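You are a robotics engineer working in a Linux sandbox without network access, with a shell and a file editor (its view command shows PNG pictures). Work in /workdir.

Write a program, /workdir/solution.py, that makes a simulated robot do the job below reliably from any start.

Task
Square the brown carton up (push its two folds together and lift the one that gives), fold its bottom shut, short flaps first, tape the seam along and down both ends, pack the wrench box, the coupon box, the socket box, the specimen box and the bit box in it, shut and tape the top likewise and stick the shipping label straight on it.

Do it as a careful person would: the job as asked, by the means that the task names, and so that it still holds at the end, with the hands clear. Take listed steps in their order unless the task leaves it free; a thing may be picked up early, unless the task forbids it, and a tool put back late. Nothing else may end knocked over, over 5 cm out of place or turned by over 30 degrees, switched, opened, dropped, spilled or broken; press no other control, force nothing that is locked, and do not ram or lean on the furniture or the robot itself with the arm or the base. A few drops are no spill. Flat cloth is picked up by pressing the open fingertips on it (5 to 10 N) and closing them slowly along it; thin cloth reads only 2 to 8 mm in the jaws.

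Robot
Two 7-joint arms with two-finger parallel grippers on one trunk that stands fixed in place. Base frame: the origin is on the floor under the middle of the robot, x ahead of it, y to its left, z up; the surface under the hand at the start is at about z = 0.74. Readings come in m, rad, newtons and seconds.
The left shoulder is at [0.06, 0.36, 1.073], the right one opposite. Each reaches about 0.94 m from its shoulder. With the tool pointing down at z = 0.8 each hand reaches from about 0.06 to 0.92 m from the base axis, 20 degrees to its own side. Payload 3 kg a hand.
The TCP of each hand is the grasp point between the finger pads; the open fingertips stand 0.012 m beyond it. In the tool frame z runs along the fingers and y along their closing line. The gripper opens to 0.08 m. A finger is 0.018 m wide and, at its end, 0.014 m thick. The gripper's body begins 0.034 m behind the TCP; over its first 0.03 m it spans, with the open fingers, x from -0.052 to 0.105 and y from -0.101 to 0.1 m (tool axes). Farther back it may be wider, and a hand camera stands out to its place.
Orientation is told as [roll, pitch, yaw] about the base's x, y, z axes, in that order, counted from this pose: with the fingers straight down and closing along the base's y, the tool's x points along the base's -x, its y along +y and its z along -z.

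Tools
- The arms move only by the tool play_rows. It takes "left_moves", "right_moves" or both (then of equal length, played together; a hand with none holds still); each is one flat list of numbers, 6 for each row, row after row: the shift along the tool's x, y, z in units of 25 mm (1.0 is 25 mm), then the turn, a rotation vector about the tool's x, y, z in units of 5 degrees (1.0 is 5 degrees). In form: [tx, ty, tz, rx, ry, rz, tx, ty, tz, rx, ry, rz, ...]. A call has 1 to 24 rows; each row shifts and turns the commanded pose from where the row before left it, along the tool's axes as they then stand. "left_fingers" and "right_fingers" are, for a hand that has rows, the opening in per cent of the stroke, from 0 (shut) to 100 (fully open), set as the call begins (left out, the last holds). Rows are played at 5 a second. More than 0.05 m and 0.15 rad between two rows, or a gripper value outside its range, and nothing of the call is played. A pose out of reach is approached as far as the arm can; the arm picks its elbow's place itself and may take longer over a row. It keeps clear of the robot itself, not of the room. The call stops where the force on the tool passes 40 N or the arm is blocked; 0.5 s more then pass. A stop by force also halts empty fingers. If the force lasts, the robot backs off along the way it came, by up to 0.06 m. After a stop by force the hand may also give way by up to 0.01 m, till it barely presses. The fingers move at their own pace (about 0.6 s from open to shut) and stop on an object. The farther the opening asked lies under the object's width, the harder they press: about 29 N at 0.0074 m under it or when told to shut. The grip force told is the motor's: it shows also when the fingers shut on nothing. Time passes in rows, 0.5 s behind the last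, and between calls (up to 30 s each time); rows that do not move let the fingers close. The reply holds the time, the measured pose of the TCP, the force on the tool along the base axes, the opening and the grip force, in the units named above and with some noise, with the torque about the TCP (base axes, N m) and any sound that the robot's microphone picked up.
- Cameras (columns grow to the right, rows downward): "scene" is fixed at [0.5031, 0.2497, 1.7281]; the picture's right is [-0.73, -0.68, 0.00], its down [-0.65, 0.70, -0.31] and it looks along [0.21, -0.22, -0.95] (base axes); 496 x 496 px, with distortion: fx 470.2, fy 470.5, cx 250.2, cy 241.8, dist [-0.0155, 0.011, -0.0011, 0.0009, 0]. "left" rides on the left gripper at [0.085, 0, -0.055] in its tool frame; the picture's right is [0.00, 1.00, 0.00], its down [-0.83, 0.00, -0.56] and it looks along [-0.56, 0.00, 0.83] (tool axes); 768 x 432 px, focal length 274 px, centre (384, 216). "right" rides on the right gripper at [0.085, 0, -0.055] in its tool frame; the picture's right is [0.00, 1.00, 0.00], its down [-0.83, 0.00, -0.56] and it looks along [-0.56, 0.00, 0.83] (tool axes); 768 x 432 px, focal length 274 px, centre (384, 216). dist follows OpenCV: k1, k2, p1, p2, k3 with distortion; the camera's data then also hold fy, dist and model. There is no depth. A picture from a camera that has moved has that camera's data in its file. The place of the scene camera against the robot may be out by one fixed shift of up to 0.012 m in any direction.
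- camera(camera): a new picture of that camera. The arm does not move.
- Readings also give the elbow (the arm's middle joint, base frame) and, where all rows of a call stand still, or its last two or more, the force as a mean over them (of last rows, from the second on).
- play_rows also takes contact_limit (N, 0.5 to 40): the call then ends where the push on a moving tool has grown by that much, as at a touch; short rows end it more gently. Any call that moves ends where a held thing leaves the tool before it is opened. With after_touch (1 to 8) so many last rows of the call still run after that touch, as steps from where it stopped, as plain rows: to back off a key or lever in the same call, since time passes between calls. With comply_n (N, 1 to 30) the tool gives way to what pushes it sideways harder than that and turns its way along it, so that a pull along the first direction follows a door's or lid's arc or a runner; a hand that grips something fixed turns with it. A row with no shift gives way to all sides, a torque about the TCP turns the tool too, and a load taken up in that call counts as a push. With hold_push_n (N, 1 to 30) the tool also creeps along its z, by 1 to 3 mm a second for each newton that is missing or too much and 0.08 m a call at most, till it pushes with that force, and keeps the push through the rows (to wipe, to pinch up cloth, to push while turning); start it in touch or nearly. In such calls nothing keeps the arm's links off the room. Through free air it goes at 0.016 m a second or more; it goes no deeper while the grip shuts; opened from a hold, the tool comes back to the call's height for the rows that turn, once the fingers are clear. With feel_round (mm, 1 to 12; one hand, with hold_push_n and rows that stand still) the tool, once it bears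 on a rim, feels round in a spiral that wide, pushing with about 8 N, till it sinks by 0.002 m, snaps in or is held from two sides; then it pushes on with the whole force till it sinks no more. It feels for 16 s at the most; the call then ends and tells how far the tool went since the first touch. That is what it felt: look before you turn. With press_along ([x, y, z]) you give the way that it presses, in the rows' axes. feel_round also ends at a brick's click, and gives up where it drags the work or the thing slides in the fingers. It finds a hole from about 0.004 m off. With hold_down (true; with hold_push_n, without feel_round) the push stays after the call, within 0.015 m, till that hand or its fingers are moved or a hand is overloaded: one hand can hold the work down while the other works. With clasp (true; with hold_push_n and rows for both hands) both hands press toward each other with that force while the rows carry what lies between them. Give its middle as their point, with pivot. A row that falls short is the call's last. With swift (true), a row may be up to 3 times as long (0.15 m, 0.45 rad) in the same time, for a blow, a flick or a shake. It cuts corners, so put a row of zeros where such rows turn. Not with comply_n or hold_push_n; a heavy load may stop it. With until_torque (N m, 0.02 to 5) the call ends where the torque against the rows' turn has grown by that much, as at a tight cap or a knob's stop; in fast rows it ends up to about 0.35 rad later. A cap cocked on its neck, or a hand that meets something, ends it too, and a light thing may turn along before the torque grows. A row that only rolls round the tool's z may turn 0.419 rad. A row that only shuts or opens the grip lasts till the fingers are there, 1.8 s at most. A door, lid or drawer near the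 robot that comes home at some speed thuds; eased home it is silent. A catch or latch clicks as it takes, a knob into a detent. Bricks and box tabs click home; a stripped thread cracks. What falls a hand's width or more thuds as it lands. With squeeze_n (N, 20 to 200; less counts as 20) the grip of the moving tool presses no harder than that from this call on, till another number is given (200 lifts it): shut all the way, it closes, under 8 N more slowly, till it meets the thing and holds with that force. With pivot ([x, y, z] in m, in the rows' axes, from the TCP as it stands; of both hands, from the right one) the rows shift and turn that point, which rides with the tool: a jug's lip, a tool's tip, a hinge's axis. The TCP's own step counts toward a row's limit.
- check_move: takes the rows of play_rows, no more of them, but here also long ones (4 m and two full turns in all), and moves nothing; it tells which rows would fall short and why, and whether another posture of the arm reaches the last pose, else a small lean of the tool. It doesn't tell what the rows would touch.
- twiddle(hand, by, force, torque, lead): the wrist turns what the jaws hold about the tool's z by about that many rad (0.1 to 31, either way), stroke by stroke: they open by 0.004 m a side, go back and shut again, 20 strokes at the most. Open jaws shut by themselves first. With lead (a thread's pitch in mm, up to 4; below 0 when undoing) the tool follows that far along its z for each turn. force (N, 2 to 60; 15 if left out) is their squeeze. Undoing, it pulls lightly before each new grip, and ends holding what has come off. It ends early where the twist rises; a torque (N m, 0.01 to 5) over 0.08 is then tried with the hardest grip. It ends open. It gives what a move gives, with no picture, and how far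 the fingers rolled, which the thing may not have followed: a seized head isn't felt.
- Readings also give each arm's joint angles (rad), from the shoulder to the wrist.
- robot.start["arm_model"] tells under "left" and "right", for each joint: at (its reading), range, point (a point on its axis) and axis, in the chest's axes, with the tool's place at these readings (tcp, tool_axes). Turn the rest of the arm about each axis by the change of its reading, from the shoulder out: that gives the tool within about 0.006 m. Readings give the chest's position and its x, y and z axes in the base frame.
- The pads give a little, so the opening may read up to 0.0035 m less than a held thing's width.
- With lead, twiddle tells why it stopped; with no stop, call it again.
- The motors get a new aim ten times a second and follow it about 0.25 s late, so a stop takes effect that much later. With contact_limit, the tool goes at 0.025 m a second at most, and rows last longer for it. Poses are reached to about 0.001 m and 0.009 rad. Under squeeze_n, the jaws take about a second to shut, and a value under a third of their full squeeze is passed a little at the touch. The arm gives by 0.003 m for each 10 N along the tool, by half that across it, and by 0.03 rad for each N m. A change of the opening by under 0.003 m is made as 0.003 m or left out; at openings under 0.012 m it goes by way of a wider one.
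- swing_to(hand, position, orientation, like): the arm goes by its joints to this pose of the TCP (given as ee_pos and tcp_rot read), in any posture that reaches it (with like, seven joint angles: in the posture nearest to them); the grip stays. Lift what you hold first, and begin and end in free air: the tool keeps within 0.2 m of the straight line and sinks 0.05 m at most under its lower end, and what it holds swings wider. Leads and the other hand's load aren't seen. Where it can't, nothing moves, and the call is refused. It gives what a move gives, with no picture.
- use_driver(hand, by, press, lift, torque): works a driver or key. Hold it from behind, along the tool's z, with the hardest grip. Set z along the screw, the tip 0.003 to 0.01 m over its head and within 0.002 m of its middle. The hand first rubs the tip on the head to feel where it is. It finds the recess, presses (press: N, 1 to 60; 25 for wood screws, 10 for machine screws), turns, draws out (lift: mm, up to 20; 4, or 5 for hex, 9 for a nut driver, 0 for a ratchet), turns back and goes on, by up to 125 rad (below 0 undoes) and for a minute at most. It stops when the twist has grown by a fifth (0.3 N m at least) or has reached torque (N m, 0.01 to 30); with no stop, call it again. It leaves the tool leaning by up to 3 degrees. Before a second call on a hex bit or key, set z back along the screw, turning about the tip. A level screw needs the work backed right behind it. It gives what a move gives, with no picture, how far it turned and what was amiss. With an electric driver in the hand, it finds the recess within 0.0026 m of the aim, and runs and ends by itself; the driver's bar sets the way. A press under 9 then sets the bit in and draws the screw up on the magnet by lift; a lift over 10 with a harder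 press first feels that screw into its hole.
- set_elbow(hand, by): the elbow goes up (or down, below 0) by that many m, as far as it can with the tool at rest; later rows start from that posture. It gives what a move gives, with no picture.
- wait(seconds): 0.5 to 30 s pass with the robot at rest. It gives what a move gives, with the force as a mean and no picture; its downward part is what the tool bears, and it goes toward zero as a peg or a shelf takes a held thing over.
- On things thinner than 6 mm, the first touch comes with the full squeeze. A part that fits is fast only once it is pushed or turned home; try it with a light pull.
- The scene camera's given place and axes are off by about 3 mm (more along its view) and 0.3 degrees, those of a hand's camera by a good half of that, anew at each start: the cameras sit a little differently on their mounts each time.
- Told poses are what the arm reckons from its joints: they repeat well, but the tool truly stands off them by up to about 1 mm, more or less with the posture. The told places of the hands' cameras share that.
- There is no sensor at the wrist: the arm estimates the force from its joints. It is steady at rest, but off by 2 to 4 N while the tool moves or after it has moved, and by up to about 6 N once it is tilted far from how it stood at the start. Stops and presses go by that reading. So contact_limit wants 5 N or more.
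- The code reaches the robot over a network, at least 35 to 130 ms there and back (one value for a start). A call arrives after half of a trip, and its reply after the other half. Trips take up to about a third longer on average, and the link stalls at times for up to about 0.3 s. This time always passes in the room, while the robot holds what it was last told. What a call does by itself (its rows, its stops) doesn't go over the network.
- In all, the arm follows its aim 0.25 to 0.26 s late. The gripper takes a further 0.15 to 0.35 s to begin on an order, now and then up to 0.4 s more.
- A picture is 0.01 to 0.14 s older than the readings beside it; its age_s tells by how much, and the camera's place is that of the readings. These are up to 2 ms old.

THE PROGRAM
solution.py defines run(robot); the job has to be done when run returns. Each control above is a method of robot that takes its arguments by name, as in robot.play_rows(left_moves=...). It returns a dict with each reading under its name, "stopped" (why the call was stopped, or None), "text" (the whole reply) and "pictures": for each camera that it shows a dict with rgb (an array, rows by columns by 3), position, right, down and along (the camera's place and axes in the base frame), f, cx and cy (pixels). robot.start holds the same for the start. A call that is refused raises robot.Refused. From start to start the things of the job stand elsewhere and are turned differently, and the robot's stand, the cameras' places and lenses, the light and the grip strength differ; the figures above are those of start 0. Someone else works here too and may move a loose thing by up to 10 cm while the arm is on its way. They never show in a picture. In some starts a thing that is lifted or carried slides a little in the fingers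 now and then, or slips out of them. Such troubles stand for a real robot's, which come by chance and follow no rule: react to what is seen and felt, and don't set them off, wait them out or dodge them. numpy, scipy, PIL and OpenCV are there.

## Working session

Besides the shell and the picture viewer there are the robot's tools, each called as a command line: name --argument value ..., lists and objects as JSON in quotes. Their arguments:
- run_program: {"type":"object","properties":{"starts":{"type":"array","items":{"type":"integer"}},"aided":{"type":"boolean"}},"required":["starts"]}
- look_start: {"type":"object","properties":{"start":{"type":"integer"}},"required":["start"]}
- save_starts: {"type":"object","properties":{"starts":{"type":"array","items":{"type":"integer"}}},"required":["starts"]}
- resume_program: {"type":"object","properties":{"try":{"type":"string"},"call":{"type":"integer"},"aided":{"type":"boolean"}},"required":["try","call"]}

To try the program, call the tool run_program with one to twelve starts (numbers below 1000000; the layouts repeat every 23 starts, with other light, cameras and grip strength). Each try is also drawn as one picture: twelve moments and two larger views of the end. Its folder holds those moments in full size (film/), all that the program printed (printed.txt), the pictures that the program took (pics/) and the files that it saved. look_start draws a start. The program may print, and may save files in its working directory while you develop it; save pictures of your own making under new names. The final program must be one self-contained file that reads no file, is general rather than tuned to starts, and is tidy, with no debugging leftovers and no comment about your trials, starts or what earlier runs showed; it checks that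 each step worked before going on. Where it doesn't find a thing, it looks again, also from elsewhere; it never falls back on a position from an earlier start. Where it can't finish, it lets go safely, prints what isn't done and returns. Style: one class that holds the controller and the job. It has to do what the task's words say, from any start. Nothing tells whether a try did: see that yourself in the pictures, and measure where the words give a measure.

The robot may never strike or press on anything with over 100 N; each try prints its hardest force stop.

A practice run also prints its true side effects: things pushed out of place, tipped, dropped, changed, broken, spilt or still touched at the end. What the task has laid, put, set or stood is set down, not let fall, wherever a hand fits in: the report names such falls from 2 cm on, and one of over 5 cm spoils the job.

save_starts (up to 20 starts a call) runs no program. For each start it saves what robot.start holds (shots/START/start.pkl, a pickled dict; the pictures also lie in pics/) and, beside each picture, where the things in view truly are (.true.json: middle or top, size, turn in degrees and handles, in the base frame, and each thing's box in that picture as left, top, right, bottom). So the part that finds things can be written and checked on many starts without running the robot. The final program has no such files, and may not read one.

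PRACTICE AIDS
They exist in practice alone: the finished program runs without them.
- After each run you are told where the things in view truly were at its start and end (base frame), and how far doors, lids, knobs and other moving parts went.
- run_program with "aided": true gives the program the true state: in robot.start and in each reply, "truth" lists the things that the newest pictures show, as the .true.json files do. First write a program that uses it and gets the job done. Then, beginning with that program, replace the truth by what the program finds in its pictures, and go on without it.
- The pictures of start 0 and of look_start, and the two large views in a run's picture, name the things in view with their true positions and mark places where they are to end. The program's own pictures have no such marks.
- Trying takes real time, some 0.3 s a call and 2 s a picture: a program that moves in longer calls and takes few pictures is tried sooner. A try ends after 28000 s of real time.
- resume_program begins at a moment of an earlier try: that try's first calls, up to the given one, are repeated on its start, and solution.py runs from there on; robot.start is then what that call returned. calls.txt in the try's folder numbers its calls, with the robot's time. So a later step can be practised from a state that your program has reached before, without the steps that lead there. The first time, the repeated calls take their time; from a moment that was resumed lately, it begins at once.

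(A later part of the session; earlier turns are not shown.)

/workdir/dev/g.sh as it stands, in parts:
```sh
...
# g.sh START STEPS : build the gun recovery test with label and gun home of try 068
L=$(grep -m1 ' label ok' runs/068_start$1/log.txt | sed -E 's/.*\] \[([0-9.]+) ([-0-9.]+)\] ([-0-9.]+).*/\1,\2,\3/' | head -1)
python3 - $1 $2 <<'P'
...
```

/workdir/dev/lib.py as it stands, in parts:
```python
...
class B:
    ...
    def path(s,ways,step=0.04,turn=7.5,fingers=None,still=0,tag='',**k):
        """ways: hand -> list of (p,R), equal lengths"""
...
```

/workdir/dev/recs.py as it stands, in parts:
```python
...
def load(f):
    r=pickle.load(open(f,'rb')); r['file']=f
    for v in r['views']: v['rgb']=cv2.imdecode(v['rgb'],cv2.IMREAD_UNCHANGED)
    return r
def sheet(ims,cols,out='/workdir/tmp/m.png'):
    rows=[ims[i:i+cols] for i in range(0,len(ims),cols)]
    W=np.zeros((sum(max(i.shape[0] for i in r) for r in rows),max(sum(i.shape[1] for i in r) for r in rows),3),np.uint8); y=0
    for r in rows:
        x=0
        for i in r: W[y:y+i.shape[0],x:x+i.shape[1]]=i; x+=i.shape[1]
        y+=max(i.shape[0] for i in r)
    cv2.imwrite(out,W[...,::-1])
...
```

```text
truly, at the start (base frame, m): brown carton middle [0.72, -0.01, 0.742], turned -90.0 degrees; wrench box middle [0.755, 0.295, 0.751], turned 1.0 degrees; brown carton inside top [0.678, -0.01, 0.818], turned -90.0 degrees; coupon box middle [0.71, 0.195, 0.752], turned -92.0 degrees; socket box middle [0.625, 0.195, 0.756], turned -87.0 degrees; specimen box middle [0.79, 0.195, 0.755], turned -86.0 degrees; bit box middle [0.87, 0.195, 0.754], turned -93.0 degrees; shipping label middle [0.893, -0.345, 0.815], turned -90.0 degrees; brown carton left bottom flap middle [0.638, 0.02, 0.748],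 turned to 0.0 degrees (shut 90.0, open 0.0); brown carton left wall middle [0.72, 0.02, 0.748], turned to 2.0 degrees (shut 90.0, open 0.0); brown carton front bottom flap middle [0.634, -0.01, 0.742], turned to 0.0 degrees (shut 90.0, open 0.0); brown carton back bottom flap middle [0.634, -0.16, 0.751], turned to 0.0 degrees (shut 90.0, open 0.0); brown carton back wall middle [0.72, -0.16, 0.751], turned to 178.0 degrees (shut 90.0, open 0.0); brown carton left top flap middle [0.802, 0.02, 0.748], turned to 0.0 degrees (shut 90.0, open 0.0); brown carton back top flap middle [0.806, -0.16, 0.751], turned to 0.0 degrees (shut 90.0, open 0.0); brown carton front top flap middle [0.806, -0.01, 0.742], turned to 0.0 degrees (shut 90.0, open 0.0)
truly, at the end (base frame, m): brown carton middle [0.671, 0.017, 0.79], turned 2.0 degrees; shipping label middle [0.67, -0.017, 0.84], turned -87.0 degrees; brown carton back top flap middle [0.681, -0.099, 0.838], turned to 90.1 degrees (shut 90.0, open 0.0); brown carton front top flap middle [0.673, -0.022, 0.838], turned to 90.2 degrees (shut 90.0, open 0.0); brown carton back wall middle [0.683, -0.137, 0.79], turned to 91.9 degrees (shut 90.0, open 0.0); brown carton left top flap middle [0.608, -0.062, 0.834], turned to 89.9 degrees (shut 90.0, open 0.0); brown carton right top flap middle [0.746, -0.058, 0.834], turned to 89.9 degrees (shut 90.0, open 0.0); brown carton left wall middle [0.57, -0.065, 0.79], turned to 88.1 degrees (shut 90.0, open 0.0); brown carton right wall middle [0.784, -0.056, 0.79], turned to 88.1 degrees (shut 90.0, open 0.0); label feeder middle [0.925, -0.345, 0.777], turned -90.0 degrees; red tape gun middle [0.748, -0.483, 0.769], turned 10.0 degrees
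truly, parts that move: brown carton left bottom flap turns from 90 (shut) to 0 (open) degrees: 0 at the start, 0 to 152 on the way, 89.7 at the end; brown carton left wall turns from 90 (shut) to 0 (open) degrees: 2 at the start, 2 to 94.2 on the way, 88.1 at the end; brown carton front bottom flap turns from 90 (shut) to 0 (open) degrees: 0 at the start, 0 to 90.4 on the way, 90 at the end; brown carton back bottom flap turns from 90 (shut) to 0 (open) degrees: 0 at the start, -2.2 to 90.4 on the way, 90 at the end; brown carton back wall turns from 90 (shut) to 0 (open) degrees: 178 at the start, 45 to 178 on the way, 91.9 at the end; brown carton left top flap turns from 90 (shut) to 0 (open) degrees: 0 at the start, 0 to 112.5 on the way, 89.9 at the end; brown carton back top flap turns from 90 (shut) to 0 (open) degrees: 0 at the start, -143.7 to 90.3 on the way, 90.1 at the end; brown carton front top flap turns from 90 (shut) to 0 (open) degrees: 0 at the start, -141.2 to 90.3 on the way, 90.2 at the end
m [41 165] 86 take_gun:1017 stopped in row 8 (right hand): the held thing left the tool; the commanded pose is now the
@ 86 ['start_strip:1250', 'fetch_gun:1025', 'take_gun:1017'] Trouble in start_strip: the move was stopped: stopped in row 8 (right hand): the held thing left the tool; the commanded pose is now the measured one
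G30; 95 fallen 0 [0.763 -0.502] 23 None
m [41 166] m [42 167] m [40 168] feel 2/5.6 feel 8/1.9 G38; wre f14 dip0 o0 y1; cou f9 dip0 o0 y88; soc f55 dip0 o0 y93; spe f10 dip0 o0 y93; bit f37 dip6 o0 y178; m [39 164] m [37 166] feel 2/3.4 feel 2/2.4 G38; 344 take_label:1579 label NOT FOUND [10 21 54]
348 touch:535 stopped in row 14 (right hand): the force on the tool changed by as much as was asked; the
label [37 86] [-2 38] -0.4; label [28 53] [-4 45] -0.4; The job is done.

start 150: the program ran to its end; ended at 736 s after 333 calls; force stops 0; side effects: none; picture: runs/112_start150/film.png
truly, at the start (base frame, m): brown carton middle [0.72, -0.01, 0.742], turned -90.0 degrees; wrench box middle [0.755, 0.295, 0.751], turned 1.0 degrees; brown carton inside top [0.678, -0.01, 0.818], turned -90.0 degrees; coupon box middle [0.71, 0.195, 0.752], turned -92.0 degrees; socket box middle [0.625, 0.195, 0.756], turned -87.0 degrees; specimen box middle [0.79, 0.195, 0.755], turned -86.0 degrees; bit box middle [0.87, 0.195, 0.754], turned -93.0 degrees; shipping label middle [0.893, -0.345, 0.815], turned -90.0 degrees; brown carton back bottom flap middle [0.634, -0.16, 0.751], turned to 0.0 degrees (shut 90.0, open 0.0); brown carton back wall middle [0.72, -0.16, 0.751], turned to 178.0 degrees (shut 90.0, open 0.0); brown carton back top flap middle [0.806, -0.16, 0.751], turned to 0.0 degrees (shut 90.0, open 0.0); brown carton left bottom flap middle [0.638, 0.02, 0.748], turned to 0.0 degrees (shut 90.0, open 0.0); brown carton front bottom flap middle [0.634, -0.01, 0.742], turned to 0.0 degrees (shut 90.0, open 0.0); brown carton left wall middle [0.72, 0.02, 0.748], turned to 2.0 degrees (shut 90.0, open 0.0); red tape gun middle [0.744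, -0.476, 0.769], turned 10.0 degrees; brown carton front top flap middle [0.806, -0.01, 0.742], turned to 0.0 degrees (shut 90.0, open 0.0)
truly, at the end (base frame, m): brown carton middle [0.663, 0.017, 0.79], turned 3.0 degrees; shipping label middle [0.666, -0.021, 0.84], turned -86.0 degrees; brown carton back top flap middle [0.677, -0.098, 0.838], turned to 89.9 degrees (shut 90.0, open 0.0); brown carton front top flap middle [0.666, -0.021, 0.838], turned to 90.0 degrees (shut 90.0, open 0.0); brown carton back wall middle [0.679, -0.136, 0.79], turned to 92.6 degrees (shut 90.0, open 0.0); brown carton left top flap middle [0.602, -0.062, 0.834], turned to 89.7 degrees (shut 90.0, open 0.0); brown carton right top flap middle [0.74, -0.057, 0.834], turned to 89.7 degrees (shut 90.0, open 0.0); brown carton left wall middle [0.564, -0.066, 0.79], turned to 87.4 degrees (shut 90.0, open 0.0); brown carton right wall middle [0.778, -0.053, 0.79], turned to 87.4 degrees (shut 90.0, open 0.0); red tape gun middle [0.748, -0.476, 0.769], turned 10.0 degrees; label feeder middle [0.927, -0.345, 0.777], turned -90.0 degrees
truly, parts that move: brown carton back bottom flap turns from 90 (shut) to 0 (open) degrees: 0 at the start, -2.2 to 90.3 on the way, 90 at the end; brown carton back wall turns from 90 (shut) to 0 (open) degrees: 178 at the start, 45 to 178 on the way, 92.6 at the end; brown carton back top flap turns from 90 (shut) to 0 (open) degrees: 0 at the start, -144.7 to 90.1 on the way, 89.9 at the end; brown carton left bottom flap turns from 90 (shut) to 0 (open) degrees: 0 at the start, 0 to 150 on the way, 89.7 at the end; brown carton front bottom flap turns from 90 (shut) to 0 (open) degrees: 0 at the start, 0 to 90.3 on the way, 90 at the end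; brown carton left wall turns from 90 (shut) to 0 (open) degrees: 2 at the start, 2 to 92.9 on the way, 87.4 at the end; brown carton front top flap turns from 90 (shut) to 0 (open) degrees: 0 at the start, -139.7 to 90.1 on the way, 90 at the end; brown carton left top flap turns from 90 (shut) to 0 (open) degrees: 0 at the start, 0 to 114 on the way, 89.7 at the end
m [40 162] m [38 166] feel 2/3.2 feel 5/2.2 G33; wre f15 dip0 o0 y1; cou f7 dip0 o0 y88; soc f59 dip0 o0 y93; spe f11 dip0 o0 y94; bit f40 dip6 o0 y178; m [40 165] m [40 168] feel 2/3.5 feel 5/2.4 G33; 309 take_label:1579 label NOT FOUND [14 71 2]
313 touch:535 stopped in row 12 (right hand): the force on the tool changed by as much as was asked; the
label [41 82] [-2 37] -0.0; label [36 65] [-3 39] 0.7; The job is done.
```

```bash
cd /workdir; cut -c1-170 runs/112_start143/printed.txt | head -24; tail -5 runs/112_start143/printed.txt | cut -c1-200; grep -nE "gun|fallen|recover|strip" runs/112_start143/log.txt | cut -c1-190 | head -40
```

```text
3 survey:730 specimen NOT FOUND [27 29] [19 29] [18 24]
m [39 164] 89 take_gun:1017 stopped in row 7 (right hand): the held thing left the tool; the commanded pose is now the
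@ 89 ['start_strip:1250', 'fetch_gun:1025', 'take_gun:1017'] Trouble in start_strip: the move was stopped: stopped in row 7 (right hand): the held thing left the tool; th
G26; 98 fallen 0 [0.790 -0.521] 16 None
m [37 162] m [38 163] 124 take_gun:1017 heard: thud stopped in row 10 (right hand): the held thing left the tool; the commanded pose is now th
@ 124 ['start_strip:1250', 'fetch_gun:1025', 'take_gun:1017'] Trouble in start_strip: the move was stopped: stopped in row 10 (right hand): the held thing left the tool; 
G26; 133 fallen 0 [0.770 -0.484] 19 None
m [41 165] 140 take_gun:1017 stopped in row 9 (right hand): the held thing left the tool; the commanded pose is now the
@ 140 ['recover_gun:1172', 'take_gun:1017', 'go:512'] Trouble in recover_gun: the move was stopped: stopped in row 9 (right hand): the held thing left the tool; the comma
149 fallen 2 [0.774 -0.550] 15 None
168 fallen 1 [0.681 -0.465] 45 None
172 grip_handle:1006 stopped in row 2 (right hand): the force on the tool changed by as much as was asked; the 
@ 172 ['recover_gun:1180', 'turn_gun:1128', 'grip_handle:1006'] Trouble in recover_gun: the move was stopped: stopped in row 2 (right hand): the force on the tool changed
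185 fallen 1 [0.677 -0.469] 45 None
189 grip_handle:1006 stopped in row 2 (right hand): the force on the tool changed by as much as was asked; the 
@ 189 ['recover_gun:1180', 'turn_gun:1128', 'grip_handle:1006'] Trouble in recover_gun: the move was stopped: stopped in row 2 (right hand): the force on the tool changed
202 fallen 1 [0.678 -0.465] 45 None
206 grip_handle:1006 stopped in row 2 (right hand): the force on the tool changed by as much as was asked; the 
@ 206 ['recover_gun:1180', 'turn_gun:1128', 'grip_handle:1006'] Trouble in recover_gun: the move was stopped: stopped in row 2 (right hand): the force on the tool changed
219 fallen 1 [0.680 -0.465] 45 None
223 grip_handle:1006 stopped in row 1 (right hand): the force on the tool changed by as much as was asked; the 
@ 223 ['recover_gun:1180', 'turn_gun:1128', 'grip_handle:1006'] Trouble in recover_gun: the move was stopped: stopped in row 1 (right hand): the force on the tool changed
236 fallen 1 [0.679 -0.469] 44 None
240 grip_handle:1006 stopped in row 2 (right hand): the force on the tool changed by as much as was asked; the 
274 grip_handle:1006 stopped in row 2 (right hand): the force on the tool changed by as much as was asked; the 
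@ 274 ['recover_gun:1180', 'turn_gun:1128', 'grip_handle:1006'] Trouble in recover_gun: the move was stopped: stopped in row 2 (right hand): the force on the tool changed by as much as was asked; the 
287 fallen 0 [0.619 -0.470] 38 None
@ 301 ['tape_seam:1295', 'put_gun_back:1767', 'put_gun_back:1193'] Trouble in tape_seam: could not put the tape gun back
Not done: tape the bottom, turn the carton upright, pack the boxes, shut the top, tape the top, stick the label on, put the tape gun back
5:3 survey:730 gun ok [32 75] [0.904 -0.524] 16.8 
97:83 find_gun:995 190s r e[-1.4 -0.1 0.9] F[2 3 0] g80.0/0 q[-0.1 0.6 -0.2 1.8 0.1 0.8 -0.6]
98:84 find_gun:997 look right
99:84 find_gun:997 gun ok [29 78] [0.907 -0.522] 17.0 moved [3 2] 
103:88 take_gun:1016 look right
104:89 take_gun:1017 202s r e[101.1 -89.3 -70.7] F[1 1 1] g0.0/26 q[-0.1 0.6 -0.2 1.7 0.1 0.8 -0.6] stopped in row 7 (right hand): the held thing left the tool; the commanded pose is now the
111:96 find_fallen_gun:1155 look right
112:97 find_fallen_gun:1159 215s r e[-0.1 0.1 0.3] F[0 1 1] g79.7/0 q[-0.3 0.8 -0.0 0.9 0.0 1.4 -1.2]
113:98 find_fallen_gun:1160 look right
114:99 find_gun:995 248s r e[0.2 0.1 0.1] F[0 3 0] g79.7/0 q[-0.2 0.6 -0.1 1.7 0.1 0.8 -0.6]
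115:100 find_gun:997 look right
116:100 find_gun:997 gun ok [29 76] [0.906 -0.549] 16.2 moved [-0 0] 
120:104 take_gun:1016 look right
121:105 take_gun:1017 262s r e[0.3 -0.5 -0.9] F[-0 2 -4] g21.8/33 q[-0.0 0.2 -0.1 2.1 0.0 0.8 -0.2]
122:106 lay_gun_down:1046 264s r e[0.6 -0.2 -0.7] F[0 0 -4] g21.8/33 q[-0.2 0.9 -0.1 1.6 0.1 0.7 -0.6]
124:108 lay_gun_down:1048 269s r e[0.4 -0.2 -0.5] F[1 1 1] g59.9/0 q[-0.2 0.9 -0.1 1.5 0.1 0.7 -0.6]
125:109 lay_gun_down:1049 270s r e[-0.0 -0.3 -0.7] F[1 1 1] g59.9/0 q[-0.2 0.8 -0.1 1.6 0.1 0.8 -0.6]
126:110 find_gun:995 272s r e[0.4 -0.0 -0.3] F[2 -0 1] g80.0/0 q[-0.2 0.6 -0.1 1.7 0.1 0.8 -0.6]
127:111 find_gun:997 look right
128:111 find_gun:997 gun ok [29 77] [0.908 -0.525] 16.6 moved [1 -3] 
129:112 lay_gun_down:1052 276s r e[-0.2 -0.6 -0.6] F[1 2 2] g80.0/0 q[-0.2 0.6 -0.1 1.5 0.1 1.0 -0.6]
136:118 find_gun:995 288s r e[-0.0 0.1 -0.9] F[0 -0 0] g80.0/0 q[-0.2 0.6 -0.1 1.7 0.1 0.8 -0.6]
137:119 find_gun:997 look right
138:119 find_gun:997 gun ok [29 77] [0.908 -0.526] 16.4 moved [0 -1] 
142:123 take_gun:1016 look right
143:124 take_gun:1017 301s r e[38.0 -34.9 -26.0] F[1 0 2] g0.0/26 q[-0.1 0.4 -0.1 2.0 0.0 0.8 -0.3] heard: thud stopped in row 10 (right hand): the held thing left the tool; the commanded po
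150:131 find_fallen_gun:1155 look right
151:132 find_fallen_gun:1159 312s r e[0.1 0.2 0.0] F[1 1 2] g79.6/0 q[-0.3 0.8 0.0 1.1 -0.0 1.3 -1.2]
152:133 find_fallen_gun:1160 look right
153:134 find_gun:995 345s r e[0.7 0.0 0.7] F[0 1 1] g79.6/0 q[-0.2 0.5 -0.1 1.8 0.0 0.8 -0.6]
154:135 find_gun:997 look right
155:135 find_gun:997 gun ok [29 78] [0.887 -0.506] 18.9 moved [0 -0] 
159:139 take_gun:1016 look right
160:140 take_gun:1017 358s r e[44.8 -44.4 -38.4] F[1 2 -0] g0.0/24 q[-0.1 0.4 -0.1 2.0 0.0 0.8 -0.4] stopped in row 9 (right hand): the held thing left the tool; the commanded pose is now th
167:147 find_fallen_gun:1155 look right
168:148 find_fallen_gun:1159 370s r e[0.1 -0.1 0.2] F[0 2 -1] g80.0/0 q[-0.4 0.9 -0.0 0.9 0.0 1.4 -1.3]
169:149 find_fallen_gun:1160 look right
172:152 right_gun:1096 413s r e[-0.3 1.0 0.1] F[2 2 2] g80.0/0 q[-0.3 0.9 0.0 1.4 -0.0 0.9 -0.5]
173:153 right_gun:1097 415s r e[-0.3 0.9 0.6] F[2 2 4] g52.4/33 q[-0.3 0.9 0.0 1.4 -0.0 0.9 -0.5]
174:154 right_gun:1102 420s r e[0.1 0.5 -0.3] F[-1 -1 -4] g52.0/32 q[0.7 0.6 -0.8 2.2 -1.2 0.3 0.7]
```

```bash
cd /workdir; sed -n '/^23[0-9] /,$p' runs/112_start148/log.txt | cut -c1-200 | head -70; python3 tmp/t1.py 112_start148 112_start145
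```

```text
230 shut_top:1533 528s l e[0.6 -0.2 3.1] F[-0 3 6] g79.3/0 q[0.3 0.8 0.4 1.4 -0.4 0.9 -0.8]
231 shut_top:1536 529s r e[-0.7 -0.5 -0.3] F[-0 1 -2] g16.4/0 q[0.2 0.5 0.1 1.9 0.6 0.7 -1.8]
232 shut_top:1537 530s r e[-1.1 -0.3 0.1] F[-0 1 0] g16.4/0 q[0.0 0.4 0.0 2.0 0.6 0.8 -1.9]
233 shut_top:1538 532s r e[-0.3 -0.7 0.6] F[-2 1 0] g25.2/0 q[-0.1 0.7 0.1 1.6 0.8 0.9 -2.1]
234 shut_top:1539 533s r e[1.0 -4.7 0.9] F[1 -9 2] g25.2/0 q[-0.0 0.8 0.1 1.6 0.8 0.9 -2.0]
235 shut_top:1540 539s r e[-0.4 1.9 3.1] F[1 0 9] g25.2/0 q[0.1 0.8 0.2 1.6 0.8 0.8 -1.9]
236 shut_top:1540 540s r e[-0.4 2.2 2.8] F[1 2 7] g25.2/0 q[0.1 0.8 0.2 1.6 0.8 0.8 -1.9]
237 shut_top:1545 541s l e[0.0 -0.3 0.5] F[-0 3 -0] g79.6/0 q[0.3 0.8 0.4 1.4 -0.3 1.0 -0.8]
238 shut_top:1546 542s l e[-0.2 0.0 0.2] F[-1 2 0] g79.6/0 q[-0.0 0.5 0.4 1.8 -0.3 0.9 -1.1]
239 shut_top:1547 546s l e[0.9 0.0 1.2] F[-0 5 5] g59.5/0 q[-0.7 1.1 1.2 2.2 1.0 -0.2 -1.0]
240 shut_top:1548 548s l e[1.1 0.4 0.4] F[-0 6 4] g59.5/0 q[-0.6 1.0 1.2 2.2 1.1 -0.2 -0.9]
241 shut_top:1549 553s l e[1.6 -0.7 4.3] F[0 4 6] g59.5/0 q[1.1 0.6 -0.4 1.9 0.0 0.4 0.7]
242 shut_top:1549 555s l e[1.5 -2.1 4.8] F[1 2 7] g59.3/0 q[1.0 0.7 -0.4 1.9 0.0 0.4 0.7]
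243 shut_top:1552 556s r e[-0.7 -0.1 -0.5] F[-1 0 -0] g25.2/0 q[0.1 0.7 0.2 1.6 0.8 0.8 -1.9]
244 shut_top:1553 558s r e[-0.1 0.9 -0.4] F[-0 0 1] g25.2/0 q[-0.1 0.6 0.1 1.6 0.7 1.0 -1.9]
245 tape_seam:1289 560s r e[-0.8 -0.3 -0.6] F[0 1 0] g80.1/0 q[0.3 0.5 -0.1 1.8 0.1 0.9 -1.5]
246 tape_seam:1291 look left
247 tape_seam:1291 look right
247 tape_seam:1291 carton ok [24] [0.672 -0.060] 0.4 moved [3 2] 
248 find_gun:995 566s r e[-0.6 0.6 1.1] F[0 -0 1] g80.1/0 q[0.2 0.6 -0.4 1.8 0.3 0.8 -0.6]
249 find_gun:997 look right
249 find_gun:997 gun ok [30 75] [0.893 -0.504] 9.2 moved [-0 -1] 
250 grip_handle:1005 570s r e[-0.6 0.0 0.3] F[1 -0 1] g60.1/0 q[0.1 0.7 -0.4 1.7 0.4 0.8 -0.6]
251 grip_handle:1006 573s r e[-0.3 0.0 0.2] F[0 -1 2] g60.1/0 q[0.1 0.8 -0.3 1.7 0.4 0.7 -0.6]
252 grip_handle:1007 575s r e[0.4 0.0 -0.6] F[-0 -1 1] g21.8/44 q[0.1 0.8 -0.3 1.7 0.4 0.7 -0.6]
253 take_gun:1016 look right
254 take_gun:1017 579s r e[0.7 -0.1 0.4] F[-2 0 -4] g21.8/44 q[0.4 0.2 -0.5 2.1 0.2 0.8 -0.2]
255 fetch_gun:1026 584s r e[1.8 0.1 0.5] F[0 2 -2] g21.8/44 q[0.2 0.9 -0.1 1.1 1.7 1.5 0.9]
256 fetch_gun:1026 586s r e[1.3 0.3 0.4] F[0 1 -2] g21.8/44 q[0.2 0.9 -0.1 1.1 1.7 1.5 0.9]
257 fetch_gun:1029 look right
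258 start_strip:1253 588s r e[1.2 0.6 0.4] F[0 3 -2] g21.8/44 q[0.2 1.1 -0.1 1.1 1.7 1.5 0.8]
259 start_strip:1254 590s r e[1.8 -0.2 1.3] F[4 2 -4] g21.8/44 q[0.2 1.0 -0.1 1.2 1.7 1.5 0.7] heard: rip
260 start_strip:1255 595s r e[1.9 -0.4 0.3] F[0 2 -5] g21.8/44 q[0.2 0.8 -0.1 1.3 1.7 1.5 0.8] heard: rip, snap, rip, rip
261 start_strip:1256 596s r e[2.2 0.2 0.9] F[2 0 -4] g21.8/44 q[0.2 0.8 -0.1 1.3 1.7 1.5 0.8]
262 start_strip:1256 598s r e[2.6 -0.1 1.9] F[3 1 2] g21.8/44 q[0.2 0.8 -0.1 1.3 1.7 1.5 0.8]
263 start_strip:1256 599s r e[3.0 -0.1 2.9] F[4 1 3] g21.8/44 q[0.2 0.8 -0.1 1.3 1.7 1.5 0.8]
264 start_strip:1260 601s r e[1.8 0.4 5.5] F[4 1 7] g21.8/44 q[0.2 0.8 -0.1 1.4 1.7 1.5 0.9] heard: rip
265 finish_strip:1267 602s l e[0.7 0.6 0.4] F[-0 1 1] g59.5/0 q[1.1 0.6 -0.4 1.9 0.0 0.5 0.7]
266 finish_strip:1268 604s l e[0.7 -0.3 0.5] F[-3 1 2] g59.5/0 q[0.6 0.4 -0.1 1.9 0.1 0.8 -0.4]
267 finish_strip:1269 606s l e[1.6 0.3 1.6] F[-0 6 0] g79.6/0 q[0.0 0.8 0.5 1.7 0.8 0.6 -1.9]
268 finish_strip:1270 607s l e[1.1 0.0 3.2] F[0 4 7] g79.6/0 q[0.0 0.8 0.5 1.7 0.8 0.6 -1.9]
269 finish_strip:1271 613s r e[2.1 1.2 6.3] F[2 1 10] g21.8/44 q[0.3 0.4 -0.1 2.0 1.7 1.5 0.4] heard: rip, rip, rip, rip
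270 finish_strip:1271 618s r e[2.2 0.6 3.7] F[2 2 6] g21.8/44 q[0.3 0.2 -0.1 2.4 1.8 1.5 -0.1] heard: rip, rip, rip, rip
271 finish_strip:1272 623s r e[-1.5 1.5 5.3] F[-7 1 10] g21.8/44 q[0.3 0.2 -0.0 2.6 1.8 1.5 -0.7]
272 finish_strip:1272 626s r e[-2.5 2.4 6.0] F[-9 2 13] g22.1/44 q[0.3 0.2 -0.0 2.6 1.8 1.5 -0.9]
273 finish_strip:1274 627s r e[-3.1 2.8 5.8] F[-14 0 16] g22.6/44 q[0.4 0.2 -0.1 2.6 1.8 1.5 -0.9]
274 finish_strip:1274 628s r e[-2.8 2.3 6.2] F[-14 2 12] g22.6/44 q[0.4 0.2 -0.1 2.6 1.8 1.5 -0.9]
275 finish_strip:1274 629s r e[-2.9 2.4 5.9] F[-14 1 12] g22.6/44 q[0.4 0.2 -0.1 2.6 1.8 1.5 -0.9]
276 finish_strip:1274 630s r e[-2.4 2.4 5.7] F[-14 0 12] g22.6/44 q[0.4 0.2 -0.1 2.6 1.8 1.5 -0.9]
277 finish_strip:1274 632s r e[-2.6 2.2 5.7] F[-13 -0 12] g22.6/44 q[0.4 0.2 -0.1 2.6 1.8 1.5 -0.9]
278 finish_strip:1276 635s r e[1.7 0.3 1.2] F[1 0 -3] g22.1/44 q[0.3 0.4 -0.1 2.5 1.8 1.6 -0.9]
279 finish_strip:1278 639s r e[1.4 0.5 2.0] F[0 2 -4] g21.8/44 q[0.3 0.1 -0.1 2.6 1.8 1.5 0.0] heard: snap
280 tape_seam:1299 640s l e[1.0 -0.3 1.6] F[0 3 -0] g79.6/0 q[0.0 0.7 0.5 1.7 0.8 0.6 -1.9]
281 tape_seam:1300 642s l e[0.7 0.3 0.3] F[1 3 1] g79.6/0 q[-0.1 0.5 0.5 1.9 0.8 0.8 -1.9]
282 leave_seam:1038 645s r e[1.3 0.8 1.0] F[-0 2 -3] g21.8/44 q[0.0 0.3 -0.3 2.0 1.4 1.9 0.7]
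283 leave_seam:1041 649s r e[1.6 0.3 1.3] F[0 -1 -3] g21.8/44 q[0.3 0.2 -0.5 2.1 0.1 0.8 -0.2]
284 lay_gun_down:1046 651s r e[1.7 -0.3 2.9] F[1 -1 -0] g21.8/44 q[0.1 0.8 -0.3 1.7 0.4 0.7 -0.6]
285 touch:535 654s r e[1.6 -0.2 2.4] F[-1 -0 2] g21.8/44 q[0.1 0.8 -0.3 1.7 0.4 0.7 -0.6]
286 lay_gun_down:1048 656s r e[1.3 -0.2 2.5] F[-0 -0 -1] g59.8/0 q[0.1 0.8 -0.3 1.7 0.4 0.7 -0.6]
287 lay_gun_down:1049 657s r e[1.2 0.5 1.4] F[-0 -0 -0] g59.8/0 q[0.1 0.7 -0.3 1.7 0.3 0.8 -0.6]
288 find_gun:995 660s r e[0.9 0.8 1.3] F[0 0 0] g79.8/0 q[0.1 0.6 -0.4 1.8 0.3 0.8 -0.6]
289 find_gun:997 look right
289 find_gun:997 gun ok [30 77] [0.895 -0.508] 8.8 moved [2 -4] 
290 lay_gun_down:1052 664s r e[-0.1 -1.1 -0.9] F[1 0 1] g79.8/0 q[0.1 0.5 -0.4 1.7 0.2 1.0 -0.5]
291 is_taped:1210 667s l e[1.5 0.2 0.9] F[-0 2 0] g79.6/0 q[0.3 0.4 0.1 1.7 -0.1 1.0 -1.1] r e[-0.5 -0.4 -1.8] F[0 -1 -0] g79.8/0 q[0.3 0.3 -0.1 1.9 0.0 1.0 -1.4]
292 is_taped:1211 look left
293 is_taped:1211 look right
293 is_taped:1211 carton ok [24] [0.716 -0.045] 5.7 moved [41 14] 
294 is_taped:1214 671s l e[0.2 0.1 0.2] F[-0 2 2] g79.6/0 q[0.5 0.3 0.1 2.0 -0.0 0.8 -0.1] r e[-8.9 -3.8 3.6] F[0 1 -0] g79.8/0 q[0.3 1.2 0.0 0.5 -0.0 1.4 -2.1] right hand out of reach, approached as 
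295 withdraw:550 673s l e[0.4 0.1 0.1] F[-0 2 1] g79.6/0 q[0.5 0.3 0.1 2.0 -0.0 0.8 -0.1]
112_start145/look_12 [[0.4, 0.43, 0.45, 0.39, 0.44], [0.57, 0.6, 0.52, 0.48, 0.43]]
  end 180 [0.49, 0.47, 0.45, 0.44, 0.44, 0.42]
  end 0 [0.29, 0.31, 0.34, 0.37, 0.36, 0.18]
112_start145/look_29 [[0.37, 0.36, 0.45, 0.42, 0.45], [0.63, 0.62, 0.54, 0.51, 0.44]]
  end 180 [0.45, 0.44, 0.44, 0.43, 0.46, 0.5]
  end 0 [0.57, 0.14, 0.04, 0.06, 0.06, 0.1]
112_start145/look_34 [[0.39, 0.39, 0.45, 0.41, 0.46], [0.68, 0.62, 0.54, 0.51, 0.43]]
  end 180 [0.47, 0.45, 0.45, 0.44, 0.46, 0.5]
  end 0 [0.54, 0.12, 0.02, 0.01, 0.02, 0.02]
112_start145/look_39 [[0.4, 0.39, 0.45, 0.41, 0.46], [0.65, 0.62, 0.54, 0.51, 0.43]]
  end 180 [0.45, 0.44, 0.43, 0.44, 0.45, 0.51]
  end 0 [0.55, 0.11, 0.02, 0.02, 0.02, 0.02]
112_start145/look_44 [[0.41, 0.41, 0.46, 0.42, 0.46], [0.63, 0.61, 0.55, 0.51, 0.43]]
  end 180 [0.47, 0.45, 0.45, 0.44, 0.46, 0.5]
  end 0 [0.56, 0.15, 0.03, 0.02, 0.03, 0.02]
112_start145/look_50 [[0.41, 0.41, 0.46, 0.43, 0.46], [0.63, 0.61, 0.54, 0.51, 0.43]]
  end 180 [0.48, 0.46, 0.46, 0.45, 0.47, 0.49]
  end 0 [0.5, 0.12, 0.02, 0.01, 0.03, 0.02]
112_start145/look_55 [[0.41, 0.41, 0.46, 0.42, 0.46], [0.59, 0.6, 0.53, 0.51, 0.44]]
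  end 180 [0.49, 0.47, 0.47, 0.47, 0.47, 0.5]
  end 0 [0.52, 0.11, 0.04, 0.05, 0.02, 0.05]
112_start145/look_60 [[0.41, 0.42, 0.47, 0.42, 0.46], [0.57, 0.59, 0.55, 0.52, 0.44]]
  end 180 [0.47, 0.47, 0.46, 0.46, 0.46, 0.49]
  end 0 [0.56, 0.21, 0.14, 0.15, 0.12, 0.14]
112_start148/look_12 [[0.38, 0.42, 0.41, 0.37, 0.4], [0.62, 0.6, 0.53, 0.53, 0.47]]
  end 180 [0.37, 0.33, 0.31, 0.3, 0.28, 0.23]
  end 0 [0.35, 0.35, 0.35, 0.36, 0.36, 0.08]
```

```bash
cd /workdir; python3 tmp/t1.py 112_start139 112_start14[01246] 112_start147 112_start149 112_start150 | grep -v '\[\[' | paste - - ; for s in 139 140 141 142 144 145 146 147 148 149 150; do echo $s; grep -E "start_strip:125[45]" runs/112_start$s/log.txt | sed -E 's/q\[.*\]//' | cut -c1-120 | paste - - | cut -c1-220; done
```

```text
  end 180 [0.48, 0.46, 0.44, 0.43, 0.36, 0.01]	  end 0 [0.32, 0.35, 0.4, 0.43, 0.43, 0.05]
  end 180 [0.46, 0.45, 0.44, 0.45, 0.48, 0.54]	  end 0 [0.4, 0.37, 0.37, 0.36, 0.38, 0.36]
  end 180 [0.44, 0.42, 0.41, 0.41, 0.39, 0.32]	  end 0 [0.37, 0.37, 0.37, 0.36, 0.32, 0.03]
  end 180 [0.44, 0.43, 0.42, 0.44, 0.43, 0.46]	  end 0 [0.41, 0.37, 0.37, 0.37, 0.34, 0.33]
  end 180 [0.42, 0.4, 0.39, 0.38, 0.32, 0.01]	  end 0 [0.3, 0.31, 0.33, 0.33, 0.32, 0.15]
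  end 180 [0.43, 0.43, 0.42, 0.42, 0.42, 0.47]	  end 0 [0.39, 0.35, 0.34, 0.33, 0.32, 0.31]
  end 180 [0.43, 0.43, 0.42, 0.41, 0.42, 0.4]	  end 0 [0.3, 0.3, 0.31, 0.33, 0.32, 0.07]
  end 180 [0.46, 0.44, 0.43, 0.43, 0.43, 0.45]	  end 0 [0.4, 0.36, 0.36, 0.34, 0.33, 0.32]
  end 180 [0.64, 0.63, 0.63, 0.61, 0.57, 0.06]	  end 0 [0.23, 0.29, 0.33, 0.39, 0.4, 0.32]
  end 180 [0.61, 0.63, 0.63, 0.63, 0.62, 0.62]	  end 0 [0.45, 0.44, 0.43, 0.43, 0.42, 0.4]
  end 180 [0.46, 0.43, 0.43, 0.4, 0.24, 0.0]	  end 0 [0.21, 0.25, 0.31, 0.35, 0.36, 0.28]
  end 180 [0.42, 0.4, 0.38, 0.38, 0.4, 0.44]	  end 0 [0.38, 0.35, 0.35, 0.34, 0.33, 0.31]
  end 180 [0.42, 0.39, 0.38, 0.37, 0.35, 0.25]	  end 0 [0.38, 0.38, 0.38, 0.4, 0.39, 0.07]
  end 180 [0.33, 0.43, 0.42, 0.42, 0.41, 0.42]	  end 0 [0.38, 0.36, 0.36, 0.36, 0.34, 0.3]
  end 180 [0.51, 0.5, 0.49, 0.48, 0.48, 0.44]	  end 0 [0.37, 0.35, 0.36, 0.37, 0.36, 0.1]
  end 180 [0.54, 0.51, 0.51, 0.51, 0.5, 0.52]	  end 0 [0.44, 0.35, 0.34, 0.33, 0.33, 0.31]
  end 180 [0.42, 0.4, 0.39, 0.37, 0.34, 0.1]	  end 0 [0.37, 0.36, 0.37, 0.38, 0.39, 0.3]
  end 180 [0.44, 0.43, 0.43, 0.42, 0.41, 0.43]	  end 0 [0.44, 0.37, 0.35, 0.34, 0.33, 0.32]
139
91 start_strip:1254 204s r e[2.5 -2.1 0.7] F[11 -3 -4] g21.9/38 	92 start_strip:1255 209s r e[1.3 -0.8 0.5] F[4 -3 -2] g21.9/39  heard: rip, rip
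289 start_strip:1254 656s r e[1.6 -0.4 0.9] F[9 -2 -4] g21.9/39  heard: rip	290 start_strip:1255 661s r e[0.1 -0.2 -0.1] F[2 -5 -4] g21.9/39  heard: snap, rip, rip, rip
140
91 start_strip:1254 208s r e[1.8 -0.9 0.5] F[5 1 -3] g22.0/44 	92 start_strip:1255 213s r e[0.6 0.2 -0.4] F[-2 2 -2] g22.0/44  heard: rip, rip
284 start_strip:1254 635s r e[0.9 -0.1 0.1] F[4 2 -3] g22.0/44  heard: rip	285 start_strip:1255 640s r e[0.2 0.2 -0.2] F[-1 2 -4] g22.0/44  heard: rip, snap, rip, rip
141
91 start_strip:1254 205s r e[1.6 -1.2 0.1] F[9 4 0] g22.9/21 	92 start_strip:1255 210s r e[-0.4 0.3 0.2] F[2 4 5] g22.1/22  heard: rip, rip, rip
270 start_strip:1254 607s r e[1.4 0.3 -0.1] F[8 4 1] g23.1/22  heard: rip	271 start_strip:1255 612s r e[-0.2 1.0 -0.2] F[2 3 3] g22.1/22  heard: snap, rip, rip
142
211 start_strip:1254 577s r e[2.0 -0.2 -1.4] F[-0 -4 -1] g21.9/40 	212 start_strip:1255 582s r e[1.0 0.7 -0.4] F[-3 -3 -3] g21.9/40  heard: rip, rip
391 start_strip:1254 963s r e[3.0 -1.3 -1.5] F[5 -3 -1] g22.2/40  heard: rip	392 start_strip:1255 968s r e[0.1 0.3 -2.1] F[-1 -3 -2] g21.9/40  heard: snap, rip, rip
144
91 start_strip:1254 212s r e[1.6 -0.5 -0.5] F[2 1 -7] g22.0/31 	92 start_strip:1255 217s r e[0.3 0.6 -0.4] F[-4 -0 -3] g22.0/31  heard: rip, rip
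257 start_strip:1254 590s r e[0.6 0.7 -0.3] F[2 2 -6] g22.1/31  heard: rip	258 start_strip:1255 595s r e[0.3 0.8 -0.6] F[-2 0 -4] g22.0/31  heard: rip, snap, rip, rip
145
91 start_strip:1254 208s r e[2.4 -0.5 -0.1] F[5 3 -4] g21.8/34 	92 start_strip:1255 213s r e[1.7 0.2 0.1] F[-2 3 -3] g21.8/34  heard: rip, rip
261 start_strip:1254 588s r e[1.5 -0.0 -0.3] F[1 5 -8] g21.8/34 	262 start_strip:1255 593s r e[1.5 0.1 -0.1] F[-1 4 -5] g21.8/34  heard: rip, snap, rip, rip, rip
313 start_strip:1254 704s r e[2.1 -0.3 -0.4] F[7 4 -5] g22.1/34  heard: rip	314 start_strip:1255 709s r e[1.3 0.4 -0.9] F[-1 3 -3] g21.8/34  heard: rip, snap, rip, rip, rip
365 start_strip:1254 821s r e[2.0 1.4 -0.4] F[5 2 -6] g22.1/34  heard: rip	366 start_strip:1255 826s r e[0.3 2.0 -0.9] F[-1 2 -3] g21.8/33  heard: rip, snap, rip, rip
417 start_strip:1254 941s r e[0.7 0.2 -1.7] F[3 2 -5] g22.1/34  heard: rip	418 start_strip:1255 946s r e[0.6 0.3 -0.6] F[-0 4 0] g21.8/34  heard: rip, snap, rip, rip
470 start_strip:1254 1060s r e[1.0 0.8 -2.0] F[4 3 -4] g22.1/34  heard: rip	471 start_strip:1255 1065s r e[1.0 1.1 -2.3] F[1 3 -2] g22.1/33  heard: rip, snap, rip, rip, rip
523 start_strip:1254 1176s r e[-0.1 0.2 -2.9] F[5 3 -6] g22.1/34  heard: rip	524 start_strip:1255 1181s r e[-0.3 0.9 -2.6] F[-2 2 -1] g22.1/34  heard: rip, snap, rip, rip
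576 start_strip:1254 1294s r e[-0.4 0.3 -3.0] F[4 4 -4] g22.1/34  heard: rip	577 start_strip:1255 1298s r e[-0.9 1.1 -3.3] F[-0 4 -5] g22.4/34  heard: rip, snap, rip, rip
146
91 start_strip:1254 207s r e[1.4 -0.7 0.3] F[5 -0 -4] g21.8/34 	92 start_strip:1255 212s r e[0.7 0.3 0.7] F[-2 0 -2] g21.8/34  heard: rip, rip
261 start_strip:1254 586s r e[1.4 0.3 0.7] F[6 0 -5] g21.8/33  heard: rip	262 start_strip:1255 590s r e[0.7 0.4 0.4] F[-1 -1 -3] g21.8/34  heard: rip, snap, rip, rip
147
91 start_strip:1254 203s r e[1.9 -0.6 0.9] F[10 -1 -4] g21.8/41 	92 start_strip:1255 208s r e[0.0 0.7 -0.1] F[4 -2 -5] g21.8/42  heard: rip, rip
258 start_strip:1254 578s r e[0.3 0.5 0.7] F[9 -1 -4] g21.8/41  heard: rip	259 start_strip:1255 583s r e[0.0 0.5 0.1] F[4 -0 -3] g21.8/41  heard: rip, snap, rip, rip
148
91 start_strip:1254 210s r e[3.1 -1.0 0.3] F[8 2 -5] g21.8/44 	92 start_strip:1255 215s r e[1.5 0.2 -0.2] F[1 2 -3] g21.8/44  heard: rip, rip
259 start_strip:1254 590s r e[1.8 -0.2 1.3] F[4 2 -4] g21.8/44  heard: rip	260 start_strip:1255 595s r e[1.9 -0.4 0.3] F[0 2 -5] g21.8/44  heard: rip, snap, rip, rip
149
126 start_strip:1254 302s r e[2.0 -1.0 0.6] F[7 -2 -3] g22.1/38 	127 start_strip:1255 307s r e[-0.2 0.1 1.0] F[-2 -2 -3] g21.9/38  heard: rip, rip
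294 start_strip:1254 676s r e[0.8 0.1 0.3] F[4 -2 -3] g21.9/38  heard: rip	295 start_strip:1255 681s r e[1.0 0.7 -0.3] F[1 -2 -4] g22.1/38  heard: rip, snap, rip, rip
150
91 start_strip:1254 207s r e[3.1 -0.9 -0.1] F[5 -4 -6] g21.9/32 	92 start_strip:1255 212s r e[2.4 0.5 0.0] F[1 -4 -3] g21.9/33  heard: rip, rip
258 start_strip:1254 585s r e[3.2 -0.0 -0.3] F[8 -6 -6] g22.1/34  heard: rip	259 start_strip:1255 590s r e[2.9 0.8 -0.2] F[0 -3 -4] g21.9/33  heard: rip, snap, rip, rip
```

```bash
cd /workdir; python3 - <<'E'
import sys,glob; sys.path.insert(0,'dev')
from recs import *
fs=sorted(glob.glob('runs/112_start145/look*is_taped*.pkl'))
ims=[]
for k in (1,2,7):
    for f in fs[4*k+2:4*k+4]:
        v=load(f)['views'][0]; ims.append(cv2.resize(v['rgb'][::-1,::-1][:330,200:600],None,fx=1.2,fy=1.2))
sheet(ims[0::2]+ims[1::2],3)
E
```

```text
(no output)
```

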